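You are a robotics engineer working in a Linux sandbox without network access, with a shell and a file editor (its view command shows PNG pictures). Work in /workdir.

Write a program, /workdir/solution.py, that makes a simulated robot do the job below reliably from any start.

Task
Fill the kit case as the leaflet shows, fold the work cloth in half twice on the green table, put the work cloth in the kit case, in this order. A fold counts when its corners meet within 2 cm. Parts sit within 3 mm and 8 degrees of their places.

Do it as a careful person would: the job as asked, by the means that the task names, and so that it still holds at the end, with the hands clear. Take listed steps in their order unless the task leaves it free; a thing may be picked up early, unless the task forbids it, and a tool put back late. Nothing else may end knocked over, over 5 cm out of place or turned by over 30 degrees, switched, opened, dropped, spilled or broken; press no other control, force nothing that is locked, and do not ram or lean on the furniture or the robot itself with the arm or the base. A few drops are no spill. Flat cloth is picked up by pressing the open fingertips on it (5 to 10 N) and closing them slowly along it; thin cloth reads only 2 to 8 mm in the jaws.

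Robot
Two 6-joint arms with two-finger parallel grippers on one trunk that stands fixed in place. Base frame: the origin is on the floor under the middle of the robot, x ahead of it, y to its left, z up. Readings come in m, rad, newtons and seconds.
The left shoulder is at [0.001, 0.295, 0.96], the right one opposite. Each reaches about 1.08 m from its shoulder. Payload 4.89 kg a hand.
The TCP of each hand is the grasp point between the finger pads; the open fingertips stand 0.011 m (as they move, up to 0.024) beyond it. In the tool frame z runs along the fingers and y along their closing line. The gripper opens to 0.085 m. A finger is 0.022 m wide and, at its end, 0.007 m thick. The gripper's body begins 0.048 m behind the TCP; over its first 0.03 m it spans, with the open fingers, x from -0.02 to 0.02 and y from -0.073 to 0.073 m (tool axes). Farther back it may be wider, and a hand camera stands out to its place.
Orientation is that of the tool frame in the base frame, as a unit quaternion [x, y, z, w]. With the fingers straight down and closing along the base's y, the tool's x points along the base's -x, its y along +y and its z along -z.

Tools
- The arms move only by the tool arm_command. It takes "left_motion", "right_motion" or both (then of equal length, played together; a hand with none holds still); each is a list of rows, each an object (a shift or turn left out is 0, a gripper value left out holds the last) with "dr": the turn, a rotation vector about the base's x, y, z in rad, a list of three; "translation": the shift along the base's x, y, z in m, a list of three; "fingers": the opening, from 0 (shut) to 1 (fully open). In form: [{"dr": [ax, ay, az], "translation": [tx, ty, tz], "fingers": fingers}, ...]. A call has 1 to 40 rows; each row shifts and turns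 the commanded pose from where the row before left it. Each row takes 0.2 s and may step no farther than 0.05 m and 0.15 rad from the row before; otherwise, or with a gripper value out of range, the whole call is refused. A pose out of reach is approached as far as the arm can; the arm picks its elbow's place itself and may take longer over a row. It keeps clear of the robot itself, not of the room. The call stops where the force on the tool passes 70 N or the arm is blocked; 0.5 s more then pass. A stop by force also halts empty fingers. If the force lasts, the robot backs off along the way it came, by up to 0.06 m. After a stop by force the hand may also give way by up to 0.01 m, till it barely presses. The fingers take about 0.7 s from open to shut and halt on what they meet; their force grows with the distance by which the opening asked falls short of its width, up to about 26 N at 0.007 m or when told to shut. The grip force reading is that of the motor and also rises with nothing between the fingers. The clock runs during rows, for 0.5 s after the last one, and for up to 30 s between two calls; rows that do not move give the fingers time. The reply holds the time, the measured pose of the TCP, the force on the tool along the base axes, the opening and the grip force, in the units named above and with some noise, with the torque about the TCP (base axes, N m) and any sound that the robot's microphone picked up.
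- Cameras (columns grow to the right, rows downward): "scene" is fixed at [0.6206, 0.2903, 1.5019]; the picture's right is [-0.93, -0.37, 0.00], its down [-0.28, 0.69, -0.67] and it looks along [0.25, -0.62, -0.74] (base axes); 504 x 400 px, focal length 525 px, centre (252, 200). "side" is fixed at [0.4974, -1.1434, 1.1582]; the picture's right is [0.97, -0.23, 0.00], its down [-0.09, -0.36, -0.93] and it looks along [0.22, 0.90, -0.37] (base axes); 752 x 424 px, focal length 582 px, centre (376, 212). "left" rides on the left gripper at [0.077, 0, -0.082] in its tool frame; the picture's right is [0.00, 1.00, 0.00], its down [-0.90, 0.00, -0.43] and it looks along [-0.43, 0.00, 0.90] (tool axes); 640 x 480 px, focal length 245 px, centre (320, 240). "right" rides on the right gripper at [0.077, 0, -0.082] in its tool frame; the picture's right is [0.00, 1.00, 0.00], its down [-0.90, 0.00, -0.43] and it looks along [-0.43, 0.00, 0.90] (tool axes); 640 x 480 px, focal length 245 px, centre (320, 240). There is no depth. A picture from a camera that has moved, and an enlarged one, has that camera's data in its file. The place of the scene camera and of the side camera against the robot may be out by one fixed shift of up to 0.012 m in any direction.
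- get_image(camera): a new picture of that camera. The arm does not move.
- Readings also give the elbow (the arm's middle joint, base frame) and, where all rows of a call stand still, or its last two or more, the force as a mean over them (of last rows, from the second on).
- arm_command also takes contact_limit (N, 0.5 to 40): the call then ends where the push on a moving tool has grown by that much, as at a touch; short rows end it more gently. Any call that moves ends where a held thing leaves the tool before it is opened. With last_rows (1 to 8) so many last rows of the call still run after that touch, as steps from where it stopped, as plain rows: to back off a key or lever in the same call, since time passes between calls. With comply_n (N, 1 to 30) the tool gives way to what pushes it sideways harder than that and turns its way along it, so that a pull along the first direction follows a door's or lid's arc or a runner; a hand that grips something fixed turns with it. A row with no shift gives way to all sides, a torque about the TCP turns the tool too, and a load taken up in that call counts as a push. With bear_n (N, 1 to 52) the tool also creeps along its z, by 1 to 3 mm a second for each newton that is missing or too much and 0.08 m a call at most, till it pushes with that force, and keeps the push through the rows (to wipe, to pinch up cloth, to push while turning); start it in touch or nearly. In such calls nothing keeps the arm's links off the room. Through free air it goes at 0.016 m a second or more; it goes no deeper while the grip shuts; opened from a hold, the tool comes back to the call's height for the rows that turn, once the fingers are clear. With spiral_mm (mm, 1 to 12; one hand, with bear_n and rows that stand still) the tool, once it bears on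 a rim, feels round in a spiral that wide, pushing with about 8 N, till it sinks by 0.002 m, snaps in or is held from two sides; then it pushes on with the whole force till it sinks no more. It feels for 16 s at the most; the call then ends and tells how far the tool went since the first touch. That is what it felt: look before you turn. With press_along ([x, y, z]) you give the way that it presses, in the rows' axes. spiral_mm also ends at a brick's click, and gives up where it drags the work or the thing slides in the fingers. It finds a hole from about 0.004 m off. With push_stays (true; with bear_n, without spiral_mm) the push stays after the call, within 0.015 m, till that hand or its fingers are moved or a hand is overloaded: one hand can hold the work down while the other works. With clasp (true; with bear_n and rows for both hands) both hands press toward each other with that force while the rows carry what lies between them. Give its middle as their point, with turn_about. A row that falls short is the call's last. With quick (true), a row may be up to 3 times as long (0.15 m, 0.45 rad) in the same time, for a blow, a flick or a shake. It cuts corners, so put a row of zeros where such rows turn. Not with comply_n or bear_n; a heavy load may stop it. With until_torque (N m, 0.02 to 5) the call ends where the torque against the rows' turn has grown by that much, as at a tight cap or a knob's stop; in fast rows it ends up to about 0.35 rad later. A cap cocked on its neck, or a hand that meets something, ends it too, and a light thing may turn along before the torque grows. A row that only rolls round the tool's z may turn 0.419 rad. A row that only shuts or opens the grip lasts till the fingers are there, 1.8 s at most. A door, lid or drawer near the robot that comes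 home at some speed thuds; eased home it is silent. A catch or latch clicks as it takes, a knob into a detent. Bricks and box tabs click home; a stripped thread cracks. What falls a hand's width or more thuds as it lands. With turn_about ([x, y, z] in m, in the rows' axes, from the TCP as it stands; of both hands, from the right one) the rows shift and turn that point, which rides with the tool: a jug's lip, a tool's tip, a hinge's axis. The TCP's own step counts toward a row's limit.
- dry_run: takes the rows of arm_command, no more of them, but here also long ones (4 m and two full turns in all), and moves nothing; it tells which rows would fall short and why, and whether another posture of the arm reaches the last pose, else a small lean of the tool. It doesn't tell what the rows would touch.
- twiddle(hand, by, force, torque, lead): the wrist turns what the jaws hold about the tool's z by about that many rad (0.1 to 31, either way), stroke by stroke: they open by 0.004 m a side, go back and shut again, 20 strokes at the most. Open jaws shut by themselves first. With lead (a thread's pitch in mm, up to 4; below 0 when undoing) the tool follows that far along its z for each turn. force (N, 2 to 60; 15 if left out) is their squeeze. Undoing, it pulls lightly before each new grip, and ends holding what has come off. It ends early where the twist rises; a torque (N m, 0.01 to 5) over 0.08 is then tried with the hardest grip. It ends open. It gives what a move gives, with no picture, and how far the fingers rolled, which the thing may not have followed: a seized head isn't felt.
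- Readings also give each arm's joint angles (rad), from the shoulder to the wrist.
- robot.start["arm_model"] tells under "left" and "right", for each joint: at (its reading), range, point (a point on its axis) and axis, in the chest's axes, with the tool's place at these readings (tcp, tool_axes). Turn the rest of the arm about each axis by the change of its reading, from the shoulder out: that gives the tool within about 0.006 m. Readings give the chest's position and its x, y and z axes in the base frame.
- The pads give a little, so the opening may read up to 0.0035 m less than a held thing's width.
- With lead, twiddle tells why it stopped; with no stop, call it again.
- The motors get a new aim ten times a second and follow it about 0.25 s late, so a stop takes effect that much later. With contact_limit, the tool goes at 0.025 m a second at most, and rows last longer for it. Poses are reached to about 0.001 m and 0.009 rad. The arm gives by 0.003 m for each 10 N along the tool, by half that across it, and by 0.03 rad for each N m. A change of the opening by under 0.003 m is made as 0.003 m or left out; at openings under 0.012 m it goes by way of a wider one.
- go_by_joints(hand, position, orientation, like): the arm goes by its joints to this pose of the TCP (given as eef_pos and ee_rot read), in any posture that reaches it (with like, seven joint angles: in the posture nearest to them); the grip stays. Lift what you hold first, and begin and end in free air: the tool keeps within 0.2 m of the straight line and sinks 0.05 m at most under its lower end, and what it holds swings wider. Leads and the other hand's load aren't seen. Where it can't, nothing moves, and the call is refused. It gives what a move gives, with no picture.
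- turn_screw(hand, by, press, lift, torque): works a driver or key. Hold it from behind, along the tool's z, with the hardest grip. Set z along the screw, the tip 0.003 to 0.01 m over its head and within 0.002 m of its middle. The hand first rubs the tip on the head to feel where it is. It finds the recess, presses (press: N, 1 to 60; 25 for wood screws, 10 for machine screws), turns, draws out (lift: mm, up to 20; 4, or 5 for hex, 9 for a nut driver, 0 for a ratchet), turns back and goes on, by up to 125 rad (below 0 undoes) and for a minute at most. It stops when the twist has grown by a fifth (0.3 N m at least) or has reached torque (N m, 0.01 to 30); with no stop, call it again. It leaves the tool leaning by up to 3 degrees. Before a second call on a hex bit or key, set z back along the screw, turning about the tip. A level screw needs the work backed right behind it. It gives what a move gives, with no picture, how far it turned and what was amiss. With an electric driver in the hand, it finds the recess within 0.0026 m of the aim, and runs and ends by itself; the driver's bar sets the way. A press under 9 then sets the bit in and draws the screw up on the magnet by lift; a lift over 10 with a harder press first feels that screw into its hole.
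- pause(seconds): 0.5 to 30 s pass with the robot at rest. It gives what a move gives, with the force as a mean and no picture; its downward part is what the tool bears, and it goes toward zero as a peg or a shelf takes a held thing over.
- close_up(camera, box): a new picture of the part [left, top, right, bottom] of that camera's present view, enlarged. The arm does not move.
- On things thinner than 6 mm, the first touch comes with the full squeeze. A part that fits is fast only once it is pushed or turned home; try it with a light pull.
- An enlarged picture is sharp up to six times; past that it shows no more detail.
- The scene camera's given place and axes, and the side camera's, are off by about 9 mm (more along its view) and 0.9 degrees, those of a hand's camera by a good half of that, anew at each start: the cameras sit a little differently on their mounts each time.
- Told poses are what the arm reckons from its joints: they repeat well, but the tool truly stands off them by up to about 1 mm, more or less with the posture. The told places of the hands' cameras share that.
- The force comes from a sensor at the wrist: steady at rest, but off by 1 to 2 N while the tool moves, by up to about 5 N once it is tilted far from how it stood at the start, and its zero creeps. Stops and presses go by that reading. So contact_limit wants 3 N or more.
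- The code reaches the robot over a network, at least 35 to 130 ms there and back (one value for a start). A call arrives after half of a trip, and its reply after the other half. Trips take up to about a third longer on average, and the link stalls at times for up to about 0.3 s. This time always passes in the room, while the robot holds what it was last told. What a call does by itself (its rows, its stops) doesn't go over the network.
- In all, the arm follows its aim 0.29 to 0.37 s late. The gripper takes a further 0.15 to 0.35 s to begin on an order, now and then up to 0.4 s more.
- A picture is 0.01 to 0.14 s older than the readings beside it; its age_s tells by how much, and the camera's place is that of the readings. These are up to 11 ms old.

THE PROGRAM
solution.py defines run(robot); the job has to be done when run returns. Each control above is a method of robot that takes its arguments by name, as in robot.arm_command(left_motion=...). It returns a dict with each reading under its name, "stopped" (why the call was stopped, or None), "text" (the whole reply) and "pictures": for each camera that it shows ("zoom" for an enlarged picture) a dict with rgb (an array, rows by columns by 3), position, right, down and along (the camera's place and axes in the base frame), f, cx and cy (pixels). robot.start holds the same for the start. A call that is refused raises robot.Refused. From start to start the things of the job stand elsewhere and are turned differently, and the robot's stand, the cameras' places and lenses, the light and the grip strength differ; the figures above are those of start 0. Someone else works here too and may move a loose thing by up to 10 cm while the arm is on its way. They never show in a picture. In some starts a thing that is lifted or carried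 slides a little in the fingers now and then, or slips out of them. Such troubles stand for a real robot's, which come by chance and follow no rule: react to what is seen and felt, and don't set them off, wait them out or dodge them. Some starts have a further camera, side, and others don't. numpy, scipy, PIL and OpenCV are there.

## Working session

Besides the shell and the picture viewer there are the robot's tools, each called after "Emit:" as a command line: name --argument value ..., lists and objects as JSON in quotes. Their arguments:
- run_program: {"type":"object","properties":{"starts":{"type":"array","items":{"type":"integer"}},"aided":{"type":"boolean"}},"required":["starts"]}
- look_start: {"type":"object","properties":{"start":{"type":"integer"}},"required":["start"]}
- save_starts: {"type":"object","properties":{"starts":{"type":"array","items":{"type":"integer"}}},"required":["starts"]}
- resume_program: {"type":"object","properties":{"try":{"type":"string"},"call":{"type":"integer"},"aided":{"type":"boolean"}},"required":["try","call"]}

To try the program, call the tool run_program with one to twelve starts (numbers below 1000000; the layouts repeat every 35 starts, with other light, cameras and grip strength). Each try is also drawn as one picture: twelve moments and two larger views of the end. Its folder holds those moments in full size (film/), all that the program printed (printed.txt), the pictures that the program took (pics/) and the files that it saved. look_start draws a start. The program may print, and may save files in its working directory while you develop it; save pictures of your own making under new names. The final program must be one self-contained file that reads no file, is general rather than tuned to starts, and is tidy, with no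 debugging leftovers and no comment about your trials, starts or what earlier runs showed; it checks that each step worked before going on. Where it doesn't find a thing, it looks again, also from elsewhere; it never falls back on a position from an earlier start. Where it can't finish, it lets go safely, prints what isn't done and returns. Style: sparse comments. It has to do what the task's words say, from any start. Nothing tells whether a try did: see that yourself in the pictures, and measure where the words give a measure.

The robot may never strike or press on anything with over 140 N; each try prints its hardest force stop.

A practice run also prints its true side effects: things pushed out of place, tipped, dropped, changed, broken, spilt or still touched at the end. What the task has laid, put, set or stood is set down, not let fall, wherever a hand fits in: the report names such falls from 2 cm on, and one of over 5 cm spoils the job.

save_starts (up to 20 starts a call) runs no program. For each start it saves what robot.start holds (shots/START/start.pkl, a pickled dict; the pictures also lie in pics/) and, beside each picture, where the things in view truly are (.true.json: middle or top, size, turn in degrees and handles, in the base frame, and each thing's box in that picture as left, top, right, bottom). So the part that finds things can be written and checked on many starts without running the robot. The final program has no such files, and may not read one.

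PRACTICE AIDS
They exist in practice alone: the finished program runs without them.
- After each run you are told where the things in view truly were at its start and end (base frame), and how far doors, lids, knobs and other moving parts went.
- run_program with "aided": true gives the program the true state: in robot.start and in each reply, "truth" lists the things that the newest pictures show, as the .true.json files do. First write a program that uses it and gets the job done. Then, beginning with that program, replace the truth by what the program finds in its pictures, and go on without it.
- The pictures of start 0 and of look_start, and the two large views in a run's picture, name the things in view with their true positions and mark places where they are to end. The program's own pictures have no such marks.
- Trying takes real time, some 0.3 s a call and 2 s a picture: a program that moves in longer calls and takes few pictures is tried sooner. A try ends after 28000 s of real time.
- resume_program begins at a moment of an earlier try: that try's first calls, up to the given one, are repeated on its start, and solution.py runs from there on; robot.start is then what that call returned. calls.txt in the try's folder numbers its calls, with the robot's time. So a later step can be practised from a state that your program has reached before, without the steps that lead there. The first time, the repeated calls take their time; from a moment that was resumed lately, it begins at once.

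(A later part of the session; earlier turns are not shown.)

```bash
cd /workdir; cat src/a_core.py src/b_view.py
```

```text
"""Fill the bracelet kit case, fold the work cloth twice and lay it in the case."""
from contextlib import suppress
from itertools import product

import cv2
import numpy as np
from scipy import ndimage
from scipy.optimize import least_squares
from scipy.spatial import cKDTree
from scipy.spatial.transform import Rotation

DEG = np.pi / 180
DOWN = Rotation.from_quat([0, 1, 0, 0])
UP = np.array([0.0, 0.0, 1.0])
TIP = 0.024
JAW = 0.085
CAMERA = np.array([0.077, 0.0, -0.082])
TABLE, TRAY, FLOOR, FOAM, RIM = 0.740, 0.744, 0.746, 0.760, 0.770
SLIDE = np.eye(6)[[0, 1, 5]]
TABLE_COLOUR = np.array([173, 195, 178])
TABLE_GREEN = np.array([-0.117, -0.089, 0.05, 0.045])
TRAY_COLOUR = np.array([0.0, 0.0, 0.05, 0.05])
FOAM_COLOUR = np.array([-0.03, 0.07, 0.08, 0.08])
WOOD_COLOUR = np.array([0.2, -0.37, 0.15, 0.07])
WAX_GLARE = np.array([0.05, -0.52, 0.13, 0.05])
CLOTH_COLOUR = np.array([0.52, -0.43, 0.18, 0.085])


class Trouble(Exception):
    """A step did not work."""


def unit(v):
    return np.asarray(v, float) / np.linalg.norm(v)


def wrap(angle, period=2 * np.pi):
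    return (angle + period / 2) % period - period / 2


def turn(angle):
    c, s = np.cos(angle), np.sin(angle)
    return np.array([[c, -s], [s, c]])


def heading(angle):
    return np.array([np.cos(angle), np.sin(angle)])


def about_z(angle):
    return Rotation.from_rotvec(UP * angle)


def yaw_of(rot):
    ahead = rot.apply([1, 0, 0])
    return np.arctan2(ahead[1], ahead[0])


def tip_rise(width):
    """How far the fingertips draw back from their shut place at this opening."""
    return 0.013 * (width / JAW) ** 2


def pose(xy, z, yaw=0.0, roll=0.0, tilt=0.0):
    """Place of the shut fingertips; tilt is about the closing line, roll is across it."""
    return np.array([xy[0], xy[1], z, yaw, roll, tilt], float)


def attitude(p):
    return Rotation.from_euler("ZXY", [p[3], p[4], -p[5]]) * DOWN


def raised(p, dz):
    return p + [0, 0, dz, 0, 0, 0]


def at_height(p, z):
    return raised(p, z - p[2])


def stretch(hand, p):
    """Distance that upper arm and forearm have to span for this pose."""
    side = 1 if hand == "left" else -1
    z = attitude(p).apply(UP)
    d = p[:3] - 0.266 * z - [0.06, 0.42 * side, 0.96]
    azimuth = np.arctan2(d[1], d[0]) + side * np.arcsin(0.134 / np.hypot(d[0], d[1]))
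    normal = np.array([-np.sin(azimuth), np.cos(azimuth), 0])
    d = d - 0.1 * unit(np.cross(z, normal))
    return np.linalg.norm(d - normal * (d @ normal))


class Arms:
    """Moves both arms through poses and keeps the newest readings."""

    def __init__(self, robot):
        self.robot = robot
        self.state = robot.start

    def frame(self, hand="right"):
        return np.array(self.state[hand + "_eef_pos"]), Rotation.from_quat(self.state[hand + "_ee_rot"])

    def at(self, hand="right"):
        tcp, rot = self.frame(hand)
        yaw, roll, pitch = (rot * DOWN.inv()).as_euler("ZXY")
        return np.array([*(tcp + rot.apply(UP * TIP)), yaw, roll, -pitch])

    def width(self, hand="right"):
        return self.state[hand + "_width"]

    def force(self, hand="right"):
        return np.array(self.state[hand + "_contact_force"])

    def play(self, rows, **options):
        """Sends rows for one or both hands; returns why the motion was stopped, if it was."""
        for i in range(0, len(next(iter(rows.values()))), 40):
            motion = {hand + "_motion": r[i:i + 40] for hand, r in rows.items()}
            try:
                self.state = self.robot.arm_command(**motion, **options)
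            except self.robot.Refused as refusal:
                raise Trouble(f"a move was refused ({refusal})") from refusal
            if self.state["stopped"]:
                return self.state["stopped"]
        return None

    def plan(self, paths, step=0.04, swing=0.12):
        now = {hand: self.at(hand) for hand in paths}
        rows = {hand: [] for hand in paths}
        for goals in zip(*paths.values()):
            spans = [goal - now[hand] for hand, goal in zip(paths, goals)]
            count = int(np.ceil(max(max(np.linalg.norm(s[:3]) / step, np.abs(s[3:]).sum() / swing) for s in spans)))
            count = max(count, 1)
            for hand, goal in zip(paths, goals):
                way = np.linspace(now[hand], goal, count + 1)
                rots = [attitude(p) for p in way]
                tcps = [p[:3] - r.apply(UP * TIP) for p, r in zip(way, rots)]
                rows[hand] += [{"translation": (tcps[i + 1] - tcps[i]).tolist(),
                                "dr": (rots[i + 1] * rots[i].inv()).as_rotvec().tolist()} for i in range(count)]
                now[hand] = goal
        return rows

    def move(self, right=None, left=None, step=0.04, swing=0.12, jaws=None, slack=0.012, **options):
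        """Goes through the poses; unless a stop ends the move, the hands have to arrive."""
        paths = {hand: np.atleast_2d(p) for hand, p in (("right", right), ("left", left)) if p is not None}
        rows = self.plan(paths, step, swing)
        if jaws is not None:
            for r in rows.values():
                r[0]["fingers"] = min(1.0, jaws / JAW)
        stop = self.play(rows, **options)
        if stop:
            return stop
        for hand, path in paths.items():
            if self.miss(hand, path[-1]) > slack:
                self.play(self.plan({hand: path[-1:]}, step, swing), **options)
            if self.miss(hand, path[-1]) > slack:
                raise Trouble(f"the {hand} arm did not reach {np.round(path[-1][:3], 3)}")
        return None

    def miss(self, hand, goal):
        error = self.at(hand) - goal
        return max(np.linalg.norm(error[:3]), 0.15 * np.abs(error[3:]).max())

    def rest(self, rows=2):
        return self.play({"right": [{"translation": [0, 0, 0]}] * rows})

    def grip(self, widths, hands=("right",), **options):
        rows = [{"fingers": float(np.clip(w / JAW, 0, 1))} for w in widths]
        return self.play({hand: rows for hand in hands}, **options)

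    def give_up(self):
        """Sets down whatever the hands hold and lifts them clear."""
        for hand in ("right", "left"):
            if self.state[hand + "_finger_force"] > 5:
                self.play(self.plan({hand: [at_height(self.at(hand), TABLE)]}, 0.01), contact_limit=4)
            self.grip([self.width(hand) + 0.015], [hand])
            self.play(self.plan({hand: [at_height(self.at(hand), max(0.95, self.at(hand)[2]))]}))


def chroma(rgb):
    logs = np.log(rgb + np.float32(4))
    return logs[..., [0, 2]] - logs[..., [1]]


def likeness(rgb, colour):
    """1 at the colour (two log ratios, then the leeway in saturation and in hue), falling to 0."""
    off = (chroma(rgb) - np.float32(colour[:2])) @ np.float32(turn(np.arctan2(colour[1], colour[0])) / colour[2:])
    return np.exp(-np.sum(off ** 2, axis=-1) ** 2 / 8)


def burnt(picture):
    """The share of overexposed pixels."""
    return np.mean(picture["rgb"].max(axis=2) > 252)


def level(xy, z):
    xy = np.asarray(xy, float)
    return np.concatenate([xy, np.broadcast_to(z, xy.shape[:-1])[..., None]], axis=-1)


class View:
    """A hand-camera picture with its geometry; mount is the camera's error on its bracket."""

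    def __init__(self, picture, mount, gain=1.0):
        self.rgb = np.minimum(picture["rgb"] * np.float32(gain), np.float32(255 * np.min(gain)))
        self.f = picture["f"]
        self.centre = np.array([picture["cx"], picture["cy"]]) - 0.5
        self.told_eye = np.array(picture["position"], float)
        self.told_axes = Rotation.from_matrix([picture["right"], picture["down"], picture["along"]])
        self.hidden = np.zeros(self.rgb.shape[:2], np.uint8)
        self.remount(mount)

    def remount(self, mount):
        self.eye = self.told_eye + self.told_axes.inv().apply(mount[:3])
        self.axes = (Rotation.from_rotvec(mount[3:6]) * self.told_axes).as_matrix()

    def project(self, points):
        d = (np.asarray(points) - self.eye) @ self.axes.T
        return self.centre + self.f * d[..., :2] / np.maximum(d[..., 2:], 1e-3)

    def locate(self, pixels, z):
        flat = (np.asarray(pixels, float) - self.centre) / self.f
        rays = flat @ self.axes[:2] + self.axes[2]
        return self.eye + rays * ((z - self.eye[2]) / np.minimum(rays[..., 2:], -1e-3))

    def scale(self, point):
        """Pixels to the metre at that point."""
        return self.f / max((point - self.eye) @ self.axes[2], 0.02)

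    def cover(self, solids, margin=0.001):
        """Mask of the pixels that these convex solids take up."""
        mask = np.zeros(self.rgb.shape[:2], np.uint8)
        for solid in solids:
            hull = cv2.convexHull(np.clip(self.project(solid), -1e4, 1e4).astype(np.int32))
            cv2.fillConvexPoly(mask, hull, 1)
            cv2.polylines(mask, [hull], True, 1, max(1, int(2 * margin * self.scale(solid.mean(axis=0)))))
        return mask

    def clear(self, pixels, mask=None):
        mask = self.hidden if mask is None else mask
        u, v = np.moveaxis(np.clip(pixels, 0, np.array(mask.shape[::-1]) - 1).astype(int), -1, 0)
        return self.inside(pixels) & (mask[v, u] == 0)

    def inside(self, pixels, margin=2):
        return np.all((pixels >= margin) & (pixels <= np.array(self.rgb.shape[1::-1]) - 1 - margin), axis=-1)

    def sample(self, pixels, layer=None):
        layer = self.rgb if layer is None else layer
        grid = np.asarray(pixels, np.float32)
        return cv2.remap(layer, grid[..., 0], grid[..., 1], cv2.INTER_LINEAR, borderMode=cv2.BORDER_REPLICATE)

    def plan(self, corner, shape, cell, z, yaw=0.0):
        """The picture laid flat at height z; rows run along x, columns along y."""
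        xy = np.moveaxis(np.indices(shape), 0, -1) * cell @ turn(yaw).T + corner
        pixels = self.project(level(xy, z))
        return self.sample(pixels), self.clear(pixels)

    def edges(self, layer, points, tangents, reach):
        """Finds the edge across a contour: a fall to its right in a plain layer, any step in a coloured one."""
        at = self.project(points)
        along = self.project(points + 1e-4 * tangents) - at
        normal = along[:, ::-1] * [-1, 1] / (np.linalg.norm(along, axis=1, keepdims=True) + 1e-12)
        steps = np.arange(-reach - 2, reach + 2.1, 0.5)
        profile = self.sample(at[:, None] + steps[:, None] * normal[:, None], layer)
        fall = -2 * ndimage.gaussian_filter1d(profile, 2, axis=1, order=1, mode="nearest")
        if fall.ndim == 3:
            fall = np.linalg.norm(fall, axis=2)
        peaks = (fall >= np.roll(fall, 1, 1)) & (fall >= np.roll(fall, -1, 1))
        worth = np.sqrt(np.maximum(fall, 0)) * peaks / (1 + (steps / reach) ** 2)
        k, i = np.arange(len(at)), 4 + worth[:, 4:-4].argmax(axis=1)
        before, peak, after = fall[k, i - 1], fall[k, i], fall[k, i + 1]
        found = peaks[k, i] & self.inside(at, reach + 2) & self.clear(at)
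        offset = steps[i] + 0.25 * (after - before) / np.maximum(2 * peak - before - after, 1e-6)
        return at + np.where(found, offset, 0)[:, None] * normal, normal, np.where(found, peak, 0)

    def silhouette(self, points, count=72):
        """Points spread round the outline of a convex solid, with their tangents."""
        pixels = self.project(points)
        ring = cv2.convexHull(pixels.astype(np.float32), returnPoints=False).ravel()
        following = np.roll(ring, -1)
        ends = np.r_[0, np.cumsum(np.linalg.norm(pixels[following] - pixels[ring], axis=1))]
        spot = np.interp((np.arange(count) + 0.5) / count * ends[-1], ends, np.arange(len(ends)))
        k = spot.astype(int)
        sides = points[following[k]] - points[ring[k]]
        return points[ring[k]] + (spot - k)[:, None] * sides, sides / np.linalg.norm(sides, axis=1, keepdims=True)


def balance(view):
    """Gains that give the green table, the commonest colour in front of the robot, its own colour."""
    flat, seen = view.plan([0.63, -0.55], (60, 160), 0.005, TABLE)
    pixels = flat[seen & (flat[..., 1] > 70) & (flat.max(axis=2) < 250)]
    ratios = chroma(pixels)
    counts, a, b = np.histogram2d(*ratios.T, bins=60, range=[(-0.45, 0.15), (-0.4, 0.2)])
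    i, j = np.unravel_index(ndimage.gaussian_filter(counts, 2).argmax(), counts.shape)
    return TABLE_COLOUR / np.median(pixels[np.linalg.norm(ratios - [a[i], b[j]], axis=1) < 0.04], axis=0)
```

```bash
cd /workdir; cat src/c_things.py
```

```text
def circle(radius, count=36):
    angles = np.linspace(0, 2 * np.pi, count, endpoint=False)
    out = heading(angles).T
    return radius * out, out @ turn(np.pi / 2).T


def rectangle(half, count=10):
    """Points along the four sides, anticlockwise and clear of the corners, with their tangents."""
    side = np.c_[np.ones(count), np.linspace(-0.85, 0.85, count)]
    turns = [turn(k * np.pi / 2).T for k in range(4)]
    return np.vstack([side @ t for t in turns]) * half, np.repeat([t[1] for t in turns], count, axis=0)


class Part:
    """A part of the kit: its shape, the coloured ring or disc near its top, its pocket and where it is."""

    def __init__(self, name, size, bevel, colour, mark, pocket, taper=None):
        self.name, self.colour, self.mark = name, np.array(colour), np.array(mark) / 1000
        self.half, self.height = np.array(size[:2]) / 2000, size[2] / 1000
        self.round = size[0] == size[1]
        self.pocket, self.hole = np.array(pocket) / 1000, self.half + (0.0006 if self.round else 0.0012)
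        rim = circle(1)[0] if self.round else np.array([[1, 1], [1, -1], [-1, 1], [-1, -1]])
        b, shoulder = bevel / 1000, self.height - (taper or bevel) / 1000
        self.solid = np.vstack([level(rim * (self.half - inset), z)
                                for inset, z in ((b, 0), (0, b), (0, shoulder), (b, self.height))])
        self.pos, self.rot = None, Rotation.identity()
        self.seated = False

    def upright(self):
        return self.rot.apply(UP)[2] > 0.9

    def body(self):
        return self.pos + self.rot.apply(self.solid)

    def middle(self):
        return self.pos + self.rot.apply(UP * self.height / 2)

    def pocket_rim(self):
        points, tangents = circle(self.hole[0]) if self.round else rectangle(self.hole)
        return points + self.pocket, tangents

    def in_pocket(self, xy):
        d = np.abs(xy - self.pocket)
        return self.hole[0] - np.hypot(*d.T) if self.round else (self.hole - d).min(axis=-1)


def kit():
    """The parts in the leaflet's order, with their pockets in the case's frame (mm)."""
    return [
        Part("mint spool", (28.8, 28.8, 44), 0.5, (-0.145, -0.005, 0.055, 0.04), (9, 13.4, 37.6), (-62, -26)),
        Part("rose spool", (28.8, 28.8, 44), 0.5, (0.36, 0.17, 0.14, 0.06), (9, 13.4, 37.6), (-62, 26)),
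        Part("blue bead tube", (21.8, 21.8, 56), 0.6, (-0.52, 0.63, 0.28, 0.15), (0, 10.5, 56), (-62, -72)),
        Part("amber bead tube", (21.8, 21.8, 56), 0.6, (0.5, -1.0, 0.22, 0.1), (0, 10.5, 56), (-62, 72)),
        Part("wax block", (23.6, 39.6, 32), 1.5, (0.18, -0.82, 0.22, 0.06), (0, 11.5, 32), (-123, -67)),
        Part("clasp tin", (42, 42, 30), 1.3, (0.0, 0.02, 0.06, 0.05), (0, 20.7, 29.5), (-123, 68)),
        Part("glue stick", (15.6, 15.6, 62), 1.0, (1.08, -0.13, 0.28, 0.12), (0, 7, 62), (-123, -18), taper=16),
        Part("needle case", (15.8, 15.8, 52), 2.0, (0.52, -0.27, 0.13, 0.06), (0, 7.5, 51), (-123, 18)),
    ]


class Frame:
    """A place and a turn on the table."""

    def __init__(self, xy, yaw):
        self.xy, self.yaw = np.array(xy), yaw

    def world(self, local):
        return np.asarray(local) @ turn(self.yaw).T + self.xy

    def local(self, xy):
        return (np.asarray(xy)[..., :2] - self.xy) @ turn(self.yaw)


class Case(Frame):
    """The kit case; its x runs from the foam to the cloth bay."""

    HALF = np.array([0.16, 0.10])
    FOAM_MIDDLE, FOAM_HALF = np.array([-0.0935, 0.0]), np.array([0.062, 0.0957])
    BAY, BAY_HALF = np.array([0.064, 0.0]), np.array([0.089, 0.095])

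    def borders(self, view, parts, wood_only):
        """The visible borders of the wood in the case's frame, with the wood on their left."""
        inner, along = rectangle(self.FOAM_HALF, 16)
        outer = rectangle(self.HALF - 0.0007, 16)[0]
        within = np.sum((self.local(view.eye) - outer) * (along @ turn(np.pi / 2).T), axis=1) > 0
        points = [level(inner + self.FOAM_MIDDLE, np.where(along[:, 1] > 0.5, FOAM, RIM)),
                  level(outer, np.where(within, RIM, TABLE + 0.002))]
        tangents = [-along, along]
        for part in parts:
            rim, along = part.pocket_rim()
            for z, other in ((FOAM, FLOOR), (FLOOR, FOAM)) * (not part.seated):
                depth = part.in_pocket(self.local(view.locate(view.project(level(self.world(rim), z)), other)))
                seen = (depth > 0) | (depth < -0.0022) & (z == FOAM and not wood_only)
                points.append(level(rim[seen], z))
                tangents.append(along[seen])
        return np.vstack(points), np.vstack(tangents)

    def measure(self, view, parts, reach):
        """The edges found near the borders, and how many there should be."""
        rough = reach > 0.0015
        points, tangents = self.borders(view, parts, rough)
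        layer = (view.rgb[..., 0] - 0.7 * view.rgb[..., 2]) / 100 if rough else np.log(view.rgb + 20)
        pixels = max(2.0, reach * view.scale(level(self.world(self.FOAM_MIDDLE), FOAM)))
        found, normal, strength = view.edges(layer, level(self.world(points[:, :2]), points[:, 2]),
                                             level(tangents @ turn(self.yaw).T, 0), pixels)
        covered = view.cover([part.body() for part in parts if part.pos is not None], 0.0015)
        shown = view.clear(found, covered | view.hidden)
        good = shown & (strength > 0.02)
        return (points[good], found[good], normal[good]), shown.sum()

    def misfit(self, view, points, found, normal):
        wall = np.any(np.abs(points[:, :2] - self.FOAM_MIDDLE) > self.FOAM_HALF - 0.001, axis=1)
        off = view.project(level(self.world(points[:, :2]), points[:, 2])) - found
        return np.sum(off * normal, axis=1) * np.where(wall, 0.4, 1)

    def refine(self, view, parts, reaches=(0.005, 0.002, 0.0012, 0.0008)):
        """Fits the case to one view; returns the share of its visible borders that agree."""
        scale = view.scale(level(self.world(self.FOAM_MIDDLE), FOAM))
        for reach in reaches:
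            (edges, count), start = self.measure(view, parts, reach), np.array([*self.xy, self.yaw])
            if len(edges[0]) < 12:
                return 0
            fit = least_squares(lambda q: np.r_[Case(q[:2], q[2]).misfit(view, *edges), (q - start) * [100, 100, 30]],
                                start, loss="cauchy", f_scale=max(0.4, reach * scale / 5), x_scale=1e-3)
            self.xy, self.yaw = fit.x[:2], fit.x[2]
        return np.sum(np.abs(fit.fun[:-3]) < max(0.8, 0.0004 * scale)) / max(count, 40)


def find_case(view, near, span):
    """Matches the pattern of dark foam and wood over places and turns."""
    cell, size = 0.002, 181
    count = int(2 * span / cell) + size
    corner = np.asarray(near) - count // 2 * cell
    flat, seen = view.plan(corner, (count, count), cell, FOAM)
    foam = likeness(flat, FOAM_COLOUR) * (flat[..., 1] < 110) * (flat[..., 1] > 35)
    around = likeness(flat, TABLE_GREEN) + likeness(flat, TRAY_COLOUR) * (flat[..., 1] > 150)
    layers = np.float32(np.dstack([foam - likeness(flat, WOOD_COLOUR), -around]) * seen[..., None])
    grid = (np.moveaxis(np.indices((size, size)), 0, -1) - size // 2) * cell
    best = (0.0, None)
    for yaw in np.arange(-45, 46, 2.5) * DEG:
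        local = grid @ turn(yaw)
        inside = np.all(np.abs(local) < Case.HALF, axis=-1)
        pattern = inside * np.where(local[..., 0] > 0, -0.3, -1.0)
        pattern[np.all(np.abs(local - Case.FOAM_MIDDLE) < Case.FOAM_HALF, axis=-1)] = 1
        score = cv2.matchTemplate(layers, np.float32(np.dstack([pattern, inside])), cv2.TM_CCORR) / abs(pattern).sum()
        if score.max() > best[0]:
            peak = np.array(np.unravel_index(score.argmax(), score.shape))
            best = (score.max(), Case(corner + (peak + size // 2) * cell, yaw))
    return best[1] if best[0] > 0.2 else None


def pocket_floors(view, case, parts):
    """Pairs the patches of wood that show through the foam with the nearest pockets."""
    ratios = chroma(cv2.GaussianBlur(view.rgb, (0, 0), 1.5))
    _, _, stats, pixels = cv2.connectedComponentsWithStats(np.uint8(ratios[..., 0] - ratios[..., 1] > 0.25))
    sizes = np.sqrt(stats[:, cv2.CC_STAT_AREA]) / view.scale(level(case.world(Case.FOAM_MIDDLE), FOAM))
    pixels = pixels[(sizes > 0.005) & (sizes < 0.05)]
    pockets = level([part.pocket for part in parts], (FOAM + FLOOR) / 2)
    gaps, nearest = cKDTree(pockets[:, :2]).query(case.local(view.locate(pixels, pockets[0, 2])))
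    return pockets[nearest[gaps < 0.016]], pixels[gaps < 0.016]


def fit_mount(views, case, parts):
    """Finds the camera's error on its bracket from views of the empty pockets, and with it the case."""
    def placed(q):
        for view in views:
            view.remount(q[:6])
        return Case(q[6:8], q[8])

    def by_floors(q):
        case = placed(q)
        return np.concatenate([(view.project(level(case.world(points[:, :2]), points[:, 2])) - pixels).ravel()
                               for view, (points, pixels) in zip(views, floors)] + [100 * q[:6]])

    def by_edges(q):
        case = placed(q)
        return np.concatenate([case.misfit(view, *found) for view, found in zip(views, edges)] + [15 * q[:6]])

    q = np.r_[np.zeros(6), case.xy, case.yaw]
    cases = [find_case(view, case.xy, 0.04) or case for view in views]
    for _ in range(3):
        floors = [pocket_floors(view, c, parts) for view, c in zip(views, cases)]
        q = least_squares(by_floors, q, loss="cauchy", f_scale=4, x_scale=1e-3).x
        cases = [placed(q)] * len(views)
    for reach in (0.002, 0.0012, 0.0008):
        case = placed(q)
        edges = [case.measure(view, parts, reach)[0] for view in views]
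        q = least_squares(by_edges, q, loss="cauchy", f_scale=400 * reach, x_scale=1e-3).x
    case = placed(q)
    agreeing = [np.sum(np.abs(case.misfit(view, *found)) < 1) for view, found in zip(views, edges)]
    return (q[:6], case) if min(agreeing) > 150 else None


def contour(view, part, pos, rot):
    """The part's outline in this view, and the ring of a spool's thread, in the part's own frame."""
    points, tangents = view.silhouette(pos + rot.apply(part.solid))
    points, tangents = rot.inv().apply(points - pos), rot.inv().apply(tangents)
    if part.mark[0] > 0 and unit(view.eye - pos) @ rot.apply(UP) > 0.6:
        ring, along = circle(part.mark[1], 28)
        points, tangents = np.vstack([points, level(ring, part.mark[2])]), np.vstack([tangents, level(along, 0)])
    return points, tangents


def fit_part(view, part, pos, rot, moves, reaches=(0.002, 0.001, 0.0006)):
    """Fits the outline by the given moves (shift, turn about the middle); returns the share that agrees too."""
    logs, scale, hub = np.log(view.rgb + 20), view.scale(pos), UP * part.height / 2

    def moved(q):
        new = Rotation.from_rotvec(q @ moves[:, 3:]) * rot
        return pos + q @ moves[:, :3] + rot.apply(hub) - new.apply(hub), new

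    for reach in reaches:
        points, tangents = contour(view, part, pos, rot)
        found, normal, strength = view.edges(logs, pos + rot.apply(points), rot.apply(tangents), max(2, reach * scale))
        good = strength > 0.012

        def misfit(q):
            p, r = moved(q)
            return np.r_[np.sum((view.project(p + r.apply(points)) - found) * normal, axis=1)[good], q]

        fit = least_squares(misfit, np.zeros(len(moves)), loss="cauchy", f_scale=max(0.4, reach * scale / 4),
                            x_scale=1e-3)
        pos, rot = moved(fit.x)
    return pos, rot, np.sum(np.abs(fit.fun[:good.sum()]) < max(0.7, 0.0003 * scale)) / len(points)


def grain(rgb, blur):
    """Direction of the edges as (cos, sin) of the doubled angle, near unit length wherever there is one."""
    logs = cv2.GaussianBlur(np.log(rgb + 20), (0, 0), blur)
    gx, gy = (cv2.Sobel(logs, cv2.CV_32F, *order) * blur / 8 for order in ((1, 0), (0, 1)))
    xx, yy, xy = (gx * gx).sum(axis=2), (gy * gy).sum(axis=2), (gx * gy).sum(axis=2)
    return np.dstack([xx - yy, 2 * xy]) / (xx + yy + 0.02 ** 2)[..., None]


def support(view, field, points, tangents):
    """How well the picture's edges run along each of several contours."""
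    at = view.project(points)
    along = view.project(points + 1e-4 * tangents) - at
    double = 2 * np.arctan2(along[..., 1], along[..., 0])
    seen = view.sample(at, field)
    return -np.mean((seen[..., 0] * np.cos(double) + seen[..., 1] * np.sin(double)) * view.clear(at), axis=-1)


def mark_share(view, part, pos, rot):
    """How much the part's top looks as it should; the grey tin is known by the lettering on its lid."""
    radii = np.linspace(part.mark[0] + 0.001, part.mark[1] - 0.0015, 8)
    pixels = view.project(pos + level([circle(r, 32)[0] for r in radii], part.mark[2]) @ rot.as_matrix().T)
    rgb = view.sample(pixels)
    share = np.mean(likeness(rgb, part.colour) * view.inside(pixels) * (rgb.max(axis=-1) > 35))
    if part.colour[0] == 0:
        ink, paper = np.percentile(rgb[:3, :, 1], [8, 85])
        share *= np.clip((1 - ink / (paper + 1) - 0.1) / 0.15, 0, 1) * (np.percentile(rgb[5:, :, 1], 10) > 0.4 * paper)
    return float(share)


def ground(view, part, pos):
    """Height of what the part rests on, told by the colour beside its foot."""
    ring = circle(part.half.max() + 0.002)[0]
    ring = ring[ring @ unit((view.eye - pos)[:2]) > 0]
    rgb = view.sample(view.project(pos + level(ring, 0))[None])[0]
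    shares = {TRAY: likeness(rgb, TRAY_COLOUR), TABLE: likeness(rgb, TABLE_GREEN),
              FLOOR: likeness(rgb, WOOD_COLOUR), TABLE + 0.002: likeness(rgb, CLOTH_COLOUR)}
    return max(shares, key=lambda z: shares[z].mean())


def find_round(view, part, near, span):
    """Looks for a round part standing within span of near; returns score, place and turn."""
    cell, (inner, outer, height) = 0.001, part.mark
    count, corner = int(2 * span / cell) + 51, np.asarray(near[:2]) - span - 25 * cell
    flat, seen = view.plan(corner, (count, count), cell, TRAY + height)
    down, across = (np.indices((51, 51)) - 25) * cell
    radius, double = np.hypot(down, across), 2 * np.arctan2(down, across)
    disc, ring = (radius >= inner) & (radius < outer - 0.0005), np.abs(radius - outer) < 0.0008
    field = grain(flat, 0.9) * seen[..., None]
    edge = sum(cv2.filter2D(field[..., i], -1, ring * f(double) / ring.sum()) for i, f in enumerate((np.cos, np.sin)))
    score = cv2.filter2D(likeness(flat, part.colour) * seen, -1, disc / disc.sum()) * (0.1 + np.maximum(edge, 0))
    score = np.pad(score[25:-25, 25:-25], 25)
    peaks = np.argwhere((score == ndimage.maximum_filter(score, 15)) & (score > max(0.04, 0.4 * score.max())))
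    best, rot = (0.0, None, None), about_z(yaw_of(part.rot))
    shifts = level(np.mgrid[-5:6, -5:6].reshape(2, -1).T * 0.001, 0)
    for peak in sorted(peaks, key=lambda p: -score[tuple(p)])[:4]:
        pos = level(corner + peak * cell, TRAY)
        field = grain(view.rgb, max(0.8, 0.0006 * view.scale(pos)))
        points, tangents = contour(view, part, pos, rot)
        pos += shifts[support(view, field, pos + rot.apply(points) + shifts[:, None], rot.apply(tangents)).argmax()]
        pos = view.locate(view.project(pos + UP * part.height / 2), ground(view, part, pos) + part.height / 2)
        pos, _, share = fit_part(view, part, pos - UP * part.height / 2, rot, SLIDE[:2])
        best = max(best, (share * mark_share(view, part, pos, rot), pos, rot), key=lambda t: t[0])
    return best


def find_block(view, part, near, span):
    """Fits the block's outline to each patch of its colour; returns score, place and turn."""
    yellow = cv2.GaussianBlur(np.maximum(likeness(view.rgb, part.colour), likeness(view.rgb, WAX_GLARE)), (0, 0), 1.5)
    patches, count = ndimage.label(yellow > 0.45)
    ways, best = circle(1, 24)[0], (0.0, None, None)
    for k in np.argsort(-np.bincount(patches.ravel())[1:])[:min(count, 3)]:
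        pixels = np.argwhere(patches == k + 1)[:, ::-1]
        pos = view.locate(pixels.mean(axis=0), TRAY + part.height / 2) - UP * part.height / 2
        if np.abs(pos[:2] - near[:2]).max() > span + 0.01 or len(pixels) < (0.018 * view.scale(pos)) ** 2:
            continue
        z, extent = ground(view, part, pos), (pixels @ ways.T).max(axis=0)

        def misfit(q):
            return (view.project(level(q[:2], z) + about_z(q[2]).apply(part.solid)) @ ways.T).max(axis=0) - extent

        q = min((least_squares(misfit, [*pos[:2], yaw], loss="soft_l1", x_scale=[1, 1, 50]) for yaw in (0, 1, 2)),
                key=lambda fit: fit.cost).x
        pos, rot, share = fit_part(view, part, level(q[:2], z), about_z(q[2]), SLIDE, (0.0012, 0.0006))
        filled = yellow[view.cover([pos + rot.apply(part.solid)], 0) > 0].mean()
        best = max(best, (share * filled, pos, rot), key=lambda t: t[0])
    return best


def find_standing(view, part, near, span):
    return (find_round if part.round else find_block)(view, part, near, span)


def table_edges(view, case):
    """The x of the table's near edge and the y of its right edge."""
    cell, corner = 0.002, np.array([0.4, case.xy[1] - 0.7])
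    flat, seen = view.plan(corner, (300, 400), cell, TABLE)
    top = cv2.GaussianBlur(likeness(flat, TABLE_GREEN) + likeness(flat, CLOTH_COLOUR), (0, 0), 1) > 0.5
    top = ndimage.binary_opening(top & seen, iterations=3)
    if top.sum() * cell ** 2 < 0.05:
        return None
    first = [np.percentile(top.argmax(axis=k)[top.any(axis=k)], 25) for k in (0, 1)]
    return corner + np.array(first) * cell + 0.002


class Cloth(Frame):
    """The cloth's outline seen from above; the next fold runs along its y, and the last one lies at +y."""

    CORNERS = np.array([[-1, -1], [1, -1], [1, 1], [-1, 1]])

    def __init__(self, points, sure, yaw):
        angle = cv2.minAreaRect(points.astype(np.float32))[2] * DEG
        ways = self.CORNERS @ turn(yaw + wrap(angle - yaw, np.pi / 2)).T
        corners = points[(points @ ways.T).argmax(axis=0)]
        along = self.CORNERS[:, 0] @ corners
        super().__init__(corners.mean(axis=0), np.arctan2(along[1], along[0]))
        self.outline, self.corners = self.local(points), self.local(corners)
        self.size = (self.CORNERS * self.corners).sum(axis=0) / 2
        self.area = cv2.contourArea(points.astype(np.float32))
        self.sure, self.whole = sure, sure.all()

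    def turned(self, angle):
        return Cloth(self.world(self.outline), self.sure, self.yaw + angle)

    def halfway(self, y):
        """The point midway between the two edges, which are wavy, at this y."""
        x = self.outline[np.abs(self.outline[:, 1] - y) < 0.012, 0]
        return np.array([(x[x > 0].mean() + x[x < 0].mean()) / 2, y])

    def agreement(self, view, edges):
        """The share of the outline on the table that has cloth just within it and none just outside."""
        rings = self.world([self.outline[self.sure] * (1 + margin / self.size) for margin in (-0.024, 0.024, 0.024)])
        pixels = view.project(level(rings, TABLE + np.array([[0.004], [0.002], [0.018]])))
        rgb = view.sample(pixels)
        agreeing = (chroma(rgb[0])[:, 0] > 0.1) & (likeness(rgb[1:], CLOTH_COLOUR).min(axis=0) < 0.5)
        shown = np.all(view.clear(pixels) & np.all(rings > edges, axis=-1), axis=0)
        return np.sum(agreeing & shown) / max(shown.sum(), 1)

    def follow(self, seen):
        """Moves this outline onto what is seen of the cloth now; says whether the two agree."""
        tree, points = cKDTree(self.outline), seen.world(seen.outline[seen.sure][::4])
        starts = [[*self.xy, self.yaw], [*seen.world([(seen.size[0] - self.size[0]) / 2, 0]), seen.yaw]]
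        fit = min((least_squares(lambda q: tree.query(Frame(q[:2], q[2]).local(points))[0], start, loss="soft_l1",
                                 f_scale=0.002, x_scale=[1, 1, 8], diff_step=2e-4, max_nfev=40) for start in starts),
                  key=lambda f: f.cost)
        self.xy, self.yaw = fit.x[:2], fit.x[2]
        return np.percentile(fit.fun, 90) < 0.006


def find_cloth(view, near, span, yaw, edges, z):
    cell = 0.001
    count, corner = int(2 * span / cell), np.asarray(near) - span
    flat, seen = view.plan(corner, (count, count), cell, z)
    seen &= np.all(np.moveaxis(np.indices(seen.shape), 0, -1) * cell + corner > edges, axis=-1)
    samples = flat[(likeness(flat, CLOTH_COLOUR) > 0.3) & seen]
    if len(samples) * cell ** 2 < 0.002:
        return None
    colour = np.r_[np.median(chroma(samples), axis=0), CLOTH_COLOUR[2:]]
    orange = (cv2.GaussianBlur(likeness(flat, colour), (0, 0), 1) > 0.4) & seen
    orange = cv2.morphologyEx(orange.astype(np.uint8), cv2.MORPH_CLOSE, np.ones((5, 5)))
    rings = cv2.findContours(orange, cv2.RETR_EXTERNAL, cv2.CHAIN_APPROX_NONE)[0]
    ring = max(rings, key=cv2.contourArea, default=None)
    if ring is None or cv2.contourArea(ring) * cell ** 2 < 0.004:
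        return None
    ring = ring[:, 0, ::-1]
    return Cloth(corner + ring * cell, ndimage.binary_erosion(seen, iterations=3)[tuple(ring.T)], yaw)
```

```bash
cd /workdir; cat src/d_cell.py src/e_kit.py
```

```text
def finger_solids(width):
    """Pads, links and body of the gripper as convex solids in the tool's frame."""
    gap, tip = width / 2 + 0.001, TIP - tip_rise(width)
    pad = [(0.011, gap, gap + 0.007, tip), (0.011, gap, gap + 0.007, tip - 0.038)]
    link = [(0.011, gap + 0.006, gap + 0.014, tip - 0.01), (0.016, gap + 0.006, gap + 0.022, tip - 0.037)]
    knuckle = [link[1], (0.021, 0.012, 0.06 + gap / 3, -0.05)]
    body = [(0.024, 0, 0.075, -0.046), (0.038, 0, 0.075, -0.07)]
    return [np.array([(sx * x, sy * y, z) for x, *ys, z in solid for y in ys for sx in (-1, 1)])
            for solid in (pad, link, knuckle, body) for sy in (-1, 1)]


class Cell(Arms):
    """The robot with its right hand camera and what it knows of the table."""

    PARK = pose((0.45, 0.3), 1.05)

    def __init__(self, robot):
        super().__init__(robot)
        self.mount, self.gain = np.zeros(6), 1.0
        self.parts, self.case = kit(), None

    def look(self, point=None, half=0.1):
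        """A picture from the resting hand, enlarged to half metres either side of the point."""
        self.rest()
        tcp, rot = self.frame()
        box = None if point is None else self.box(point, half)
        picture = self.shoot(box)
        for _ in range(3):
            if burnt(picture) > 0.15:
                picture = min(picture, self.shoot(box), key=burnt)
        view = View(picture, self.mount, self.gain)
        view.hidden = view.cover([tcp + rot.apply(solid) for solid in finger_solids(self.width())], 0.0005)
        return view

    def box(self, point, half):
        tcp, rot = self.frame()
        lens = self.robot.start["pictures"]["right"]
        axes = np.array([lens["right"], lens["down"], lens["along"]])
        axes = (rot * Rotation.from_quat(self.robot.start["right_ee_rot"]).inv()).apply(axes)
        d = axes @ (point - tcp - rot.apply(CAMERA)) - self.mount[:3]
        size, scale = np.array(lens["rgb"].shape[1::-1]) / 2, lens["f"] / max(d[2], 0.05)
        reach = size * np.clip(half * scale / size[0], 1 / 6, 1)
        middle = np.clip(size + scale * d[:2], reach, 2 * size - reach)
        return [int(v) for v in np.r_[middle - reach, middle + reach]]

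    def shoot(self, box):
        if box:
            return self.robot.close_up(camera="right", box=box)["pictures"]["zoom"]
        return self.robot.get_image(camera="right")["pictures"]["right"]

    def travel(self, goal, height=0.87, **options):
        """Goes up, across at a safe height, and down to the goal."""
        now = self.at()
        height = max(height, min(now[2], goal[2]))
        way = [at_height(p, max(height, p[2])) for p in (now, goal)]
        way = way[int(now[2] > height - 0.002):] + [goal] * int(goal[2] < height - 0.002)
        return self.move(way, **options)

    def reaching(self, xy, heights, yaw, limit=0.795):
        """The smallest tilt with which the right hand gets to these heights above xy, or None."""
        for tilt in np.arange(0, 31, 3) * DEG:
            if all(stretch("right", pose(xy, z, yaw, 0, tilt)) < limit for z in heights):
                return tilt
        return None

    def survey(self):
        """Finds the case from high up, and calibrates the camera on its pockets."""
        self.move(left=self.PARK, right=pose((0.70, -0.27), 1.05), jaws=JAW)
        for spot in ((0.70, -0.27), (0.72, -0.05), (0.68, -0.45), (0.66, -0.2)):
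            self.travel(pose(spot, 1.05))
            self.gain = 1.0
            self.gain = balance(self.look())
            self.case = find_case(self.look(), (0.8, spot[1]), 0.3)
            if self.case and self.calibrate():
                return
        raise Trouble("the kit case was not found")

    def calibrate(self):
        foam, views = self.case.world(Case.FOAM_MIDDLE), []
        for yaw, z, tilt in ((-70, 0.80, 0), (-20, 0.95, 20), (120, 0.88, -15), (110, 0.80, 0), (40, 0.80, 10)):
            self.move(pose(foam, z, yaw * DEG, 0, tilt * DEG))
            views.append(self.look(level(foam, FOAM), 0.14))
        fitted = fit_mount(views, self.case, self.parts)
        if fitted:
            self.mount, self.case = fitted
        return bool(fitted)

    def check_case(self, view):
        """Finds the case anew in a view that shows most of it."""
        found = find_case(view, self.case.xy, 0.14)
        if not found:
            return False
        guesses = [found] + [Case(self.case.xy, self.case.yaw)] * int(np.linalg.norm(found.xy - self.case.xy) < 0.015)
        share, case = max(((guess.refine(view, self.parts), guess) for guess in guesses), key=lambda t: t[0])
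        if share < 0.55:
            return False
        self.case = case
        for part in self.parts:
            if part.seated:
                part.pos, part.rot = level(case.world(part.pocket), FLOOR), about_z(case.yaw)
        return True

    def relocate_case(self):
        for z, aside in ((0.95, 0.0), (1.02, 0.06), (1.02, -0.08), (0.9, 0.0)):
            self.travel(pose(self.case.world((-0.07, aside)), z))
            if self.check_case(self.look(level(self.case.world((-0.04, 0)), FOAM), 0.3)):
                return
        raise Trouble("the kit case was lost from sight")

    def overlook(self, xy, half, height=0.36):
        """Brings the camera to this height over the table, with xy amid the part of its view that the hand leaves."""
        for tilt in np.arange(0, 41, 4) * DEG:
            goal = pose(xy, TABLE + height, 0, 0, tilt)
            goal[:3] += attitude(goal).apply(UP * TIP - CAMERA) - [height * np.tan(tilt + 10 * DEG), 0, 0]
            if stretch("right", goal) < 0.79:
                break
        self.travel(goal)
        return self.look(level(xy, TABLE), half)


def finger_gap(p, width, obstacles):
    """Least distance from the fingers, opened to this width, to the points."""
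    d = attitude(p).inv().apply(obstacles - p[:3]) + UP * tip_rise(width)
    thickness = 0.007 + np.clip(-d[:, 2] - 0.03, 0, 0.02)
    across = np.maximum(width / 2 - np.abs(d[:, 1]), np.abs(d[:, 1]) - width / 2 - thickness)
    out = np.c_[np.abs(d[:, 0]) - 0.011, across, d[:, 2]]
    return np.min(np.linalg.norm(np.maximum(out, 0), axis=1) + np.minimum(out.max(axis=1), 0))


class Filler:
    """Moves the parts from the tray to their pockets."""

    CARRY = 0.822
    SIDES = (0, 80, -60)

    def __init__(self, cell):
        self.cell = cell
        self.held = None

    def run(self):
        self.find_all()
        for _ in range(3):
            for part in self.cell.parts:
                self.fill(part)
            self.inspect([part for part in self.cell.parts if part.seated], self.SIDES)
            if all(part.seated for part in self.cell.parts):
                return
        raise Trouble("the kit case could not be filled")

    def fill(self, part):
        try:
            for _ in range(3):
                if not part.seated and self.pick(part):
                    self.place(part)
        except Trouble as trouble:
            print(f"Leaving the {part.name} for later: {trouble}.")
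            if self.held:
                self.put_back(part)

    def find_all(self):
        cell = self.cell
        for shift in ((0, 0), (-0.03, 0.08), (0, -0.1), (0.04, 0.02)):
            middle = cell.case.world((-0.02, 0.2)) + shift
            cell.travel(pose(middle - [0.03, 0], 1.0))
            view = cell.look(level(middle, RIM), 0.27)
            for part in cell.parts:
                if part.pos is None:
                    score, pos, rot = find_standing(view, part, middle, 0.17)
                    if score > 0.2:
                        part.pos, part.rot = pos, rot
            if all(part.pos is not None for part in cell.parts):
                break
        else:
            raise Trouble("not all parts were found")
        block = next(part for part in cell.parts if not part.round)
        for part in cell.parts:
            if part.round:
                part.rot = about_z(wrap(yaw_of(block.rot), np.pi / 2))

    def obstacles(self, part):
        case = self.cell.case
        edges = [rectangle(half, 40)[0] + middle for half, middle in
                 ((Case.FOAM_HALF, Case.FOAM_MIDDLE), (Case.HALF, 0), (Case.BAY_HALF, Case.BAY))]
        points = [level(case.world(np.vstack(edges)), z) for z in (RIM, RIM - 0.005)]
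        for other in self.cell.parts:
            if other is not part:
                rim = (circle(other.half[0], 24) if other.round else rectangle(other.half))[0]
                points += [other.pos + other.rot.apply(level(rim, z)) for z in np.linspace(0, other.height, 7)]
        return np.vstack(points)

    def plan_grip(self, part):
        """The grip with most room for the fingers both at the part and at its pocket."""
        cell, obstacles, width = self.cell, self.obstacles(part), 2 * part.half[0]
        pocket, spin = cell.case.world(part.pocket), cell.case.yaw - yaw_of(part.rot)
        depth = min(0.026, part.height - 0.013) - tip_rise(width)
        if part.round:
            grips = [(yaw, yaw + wrap(spin)) for yaw in cell.case.yaw - wrap(spin) + np.arange(-90, 121, 15) * DEG]
        else:
            start = wrap(yaw_of(part.rot) + np.pi / 2, np.pi)
            grips = [(yaw, cell.case.yaw + end) for yaw in (start, start + np.pi) for end in (-np.pi / 2, np.pi / 2)
                     if yaw < 2.3]
        best = None
        for yaw, end in grips:
            tilts = [cell.reaching(xy, (z + depth, self.CARRY + depth), angle)
                     for xy, z, angle in ((part.pos, part.pos[2], yaw), (pocket, FLOOR, end))]
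            if None in tilts:
                continue
            grip = pose(part.pos, part.pos[2] + depth, yaw, 0, max(tilts))
            room = min(finger_gap(grip, width + 0.014, obstacles) - 0.002,
                       finger_gap(pose(pocket, FLOOR + depth, end, 0, max(tilts)), width + 0.005, obstacles))
            worth = min(room, 0.005) - 0.004 * max(tilts) - 0.0005 * abs(yaw - 0.8) - 0.0002 * abs(end + 0.1 - yaw)
            if best is None or worth > best[0]:
                best = (worth, grip, end)
        if best is None:
            raise Trouble(f"the {part.name} is out of reach")
        return best[1], best[2] - cell.case.yaw

    def spot(self, part, span):
        """Looks for the part from where the hand is; says whether it was seen."""
        view = self.cell.look(part.middle(), span + 0.04)
        score, pos, rot = find_standing(view, part, part.pos, span)
        if score > 0.25:
            part.pos, part.rot = pos, rot
        return score > 0.25

    def confirm(self, part):
        """Checks that the part is between the open fingers, and measures it once more."""
        view = self.cell.look(part.middle(), 0.055)
        part.pos, part.rot, share = fit_part(view, part, part.pos, part.rot, SLIDE[:2] if part.round else SLIDE)
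        return share > 0.4

    def search(self, part):
        cell, centre = self.cell, part.pos[:2]
        for z, shift, span in ((0.95, (0, 0), 0.13), (1.0, (-0.06, 0.06), 0.2), (1.0, (-0.06, -0.08), 0.25)):
            xy = np.minimum(centre + shift, [0.8, 0.1])
            cell.travel(pose(xy, z, 0, 0, cell.reaching(xy, [z], 0) or 0), jaws=JAW)
            if self.spot(part, span):
                return
        raise Trouble(f"the {part.name} was not found")

    def pick(self, part):
        cell, width = self.cell, 2 * part.half[0]
        for _ in range(5):
            grip, self.end = self.plan_grip(part)
            cell.travel(at_height(grip, 0.82), 0.835, jaws=width + 0.014)
            if not self.spot(part, 0.03):
                self.search(part)
            elif np.linalg.norm(part.pos[:2] - grip[:2]) < 0.008:
                break
        else:
            return False
        grip[:2] = part.pos[:2]
        if not part.round:
            grip[3] += wrap(yaw_of(part.rot) + np.pi / 2 - grip[3], np.pi)
        cell.move(at_height(grip, part.pos[2] + part.height + 0.012))
        touched = cell.move(grip, step=0.01, contact_limit=6)
        if touched or not self.confirm(part):
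            cell.move(at_height(grip, 0.83))
            return False
        cell.grip([width + 0.003, width - 0.008, width - 0.008])
        if abs(cell.width() - width + 0.001) > 0.004:
            cell.grip([width + 0.014])
            cell.move(at_height(grip, 0.83))
            return False
        tcp, rot = cell.frame()
        self.held = rot.inv().apply(part.pos - tcp) * [1, 0, 1], rot.inv() * part.rot
        self.grip = grip
        return True

    def carried(self):
        tcp, rot = self.cell.frame()
        return tcp + rot.apply(self.held[0]), rot * self.held[1]

    def aim(self, part, z):
        """The hand's pose that holds the part upright with its foot at z over its pocket."""
        case, axis = self.cell.case, self.held[1].apply(UP)
        p = pose(case.world(part.pocket), z, case.yaw + self.end, 0, np.arctan2(-axis[0], -axis[2]))
        if not part.round:
            p[3] += wrap(case.yaw - yaw_of(attitude(p) * self.held[1]), np.pi)
        p[:3] += attitude(p).apply(UP * TIP - self.held[0])
        return p

    def holding(self, part):
        return self.cell.width() > 2 * part.half[0] - 0.004

    def measure_held(self, view, part):
        """Fits the part between the fingers, where it may have slid or swung."""
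        tcp, hand = self.cell.frame()
        pos, rot = self.carried()
        sideways = np.r_[hand.apply([0, 1, 0]), 0, 0, 0]
        part.pos, part.rot, share = fit_part(view, part, pos, rot, np.array([sideways]), (0.001, 0.0006))
        self.held = hand.inv().apply(part.pos - tcp), hand.inv() * part.rot
        return share

    def line_up(self, part):
        """Brings the part just over its pocket; says whether both are seen to be there."""
        cell = self.cell
        for _ in range(4):
            over = self.aim(part, self.CARRY)
            cell.travel(over, over[2], step=0.03)
            if not self.holding(part):
                return False
            view = cell.look(level(cell.case.world((-0.05, 0)), FOAM), 0.3)
            part.pos, part.rot = self.carried()
            if not cell.check_case(view):
                cell.relocate_case()
                over = self.aim(part, self.CARRY)
                cell.travel(over, over[2], step=0.03)
            if np.linalg.norm((self.aim(part, self.CARRY) - over)[:2]) < 0.01:
                break
        cell.move(self.aim(part, FOAM + 0.022), step=0.02)
        view = cell.look(level(cell.case.world(part.pocket), FOAM), 0.12)
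        if not self.holding(part):
            return False
        self.measure_held(view, part)
        return cell.case.refine(view, cell.parts, (0.003, 0.0015, 0.0008)) > 0.6

    def insert(self, part, spiral):
        cell, still = self.cell, {"right": [{"translation": [0, 0, 0]}] * 4}
        goal = self.aim(part, FOAM + 0.004)
        cell.move(goal, step=0.01)
        cell.rest()
        cell.move(goal)
        cell.move(raised(goal, -0.028), step=0.004, contact_limit=5)
        for search in ({}, {"spiral_mm": spiral}):
            if self.carried()[0][2] > FLOOR + 0.004:
                cell.play(still, bear_n=6, press_along=[0, 0, -1], **search)
        return self.carried()[0][2] < FOAM - 0.006

    def let_go(self, part):
        cell = self.cell
        part.pos, part.rot = self.carried()
        self.held = None
        cell.grip([2 * part.half[0] + 0.005])
        cell.move(at_height(cell.at(), 0.86), step=0.02)

    def put_back(self, part):
        self.cell.travel(raised(self.grip, 0.025), self.grip[2] + self.CARRY - TRAY, step=0.03)
        self.cell.move(raised(self.grip, -0.01), step=0.004, contact_limit=4)
        self.let_go(part)

    def sits(self, view, part):
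        pos, rot = level(self.cell.case.world(part.pocket), FLOOR), about_z(self.cell.case.yaw)
        found, rot, share = fit_part(view, part, pos, rot, SLIDE[:2] if part.round else SLIDE)
        return np.linalg.norm(found - pos) < 0.003 and share > 0.3 and mark_share(view, part, found, rot) > 0.2

    def inspect(self, parts, sides):
        """Looks from these sides (None: from where the hand is) until each part has been seen in its pocket."""
        cell = self.cell
        for side in sides:
            if not parts:
                break
            if side is not None:
                cell.travel(pose(cell.case.world(Case.FOAM_MIDDLE), 0.87, cell.case.yaw + side * DEG), jaws=JAW)
            view = cell.look(level(cell.case.world((-0.05, 0)), FOAM), 0.25)
            if cell.check_case(view):
                parts = [part for part in parts if not self.sits(view, part)]
            elif side is not None:
                cell.relocate_case()
        for part in parts:
            part.seated = False

    def place(self, part):
        for spiral in (3, 4, 6):
            lined_up = self.line_up(part)
            if not self.holding(part):
                self.held = None
                return self.search(part)
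            if lined_up and self.insert(part, spiral):
                self.let_go(part)
                part.seated = True
                return self.inspect([part], (None, *self.SIDES))
        return self.put_back(part)
```

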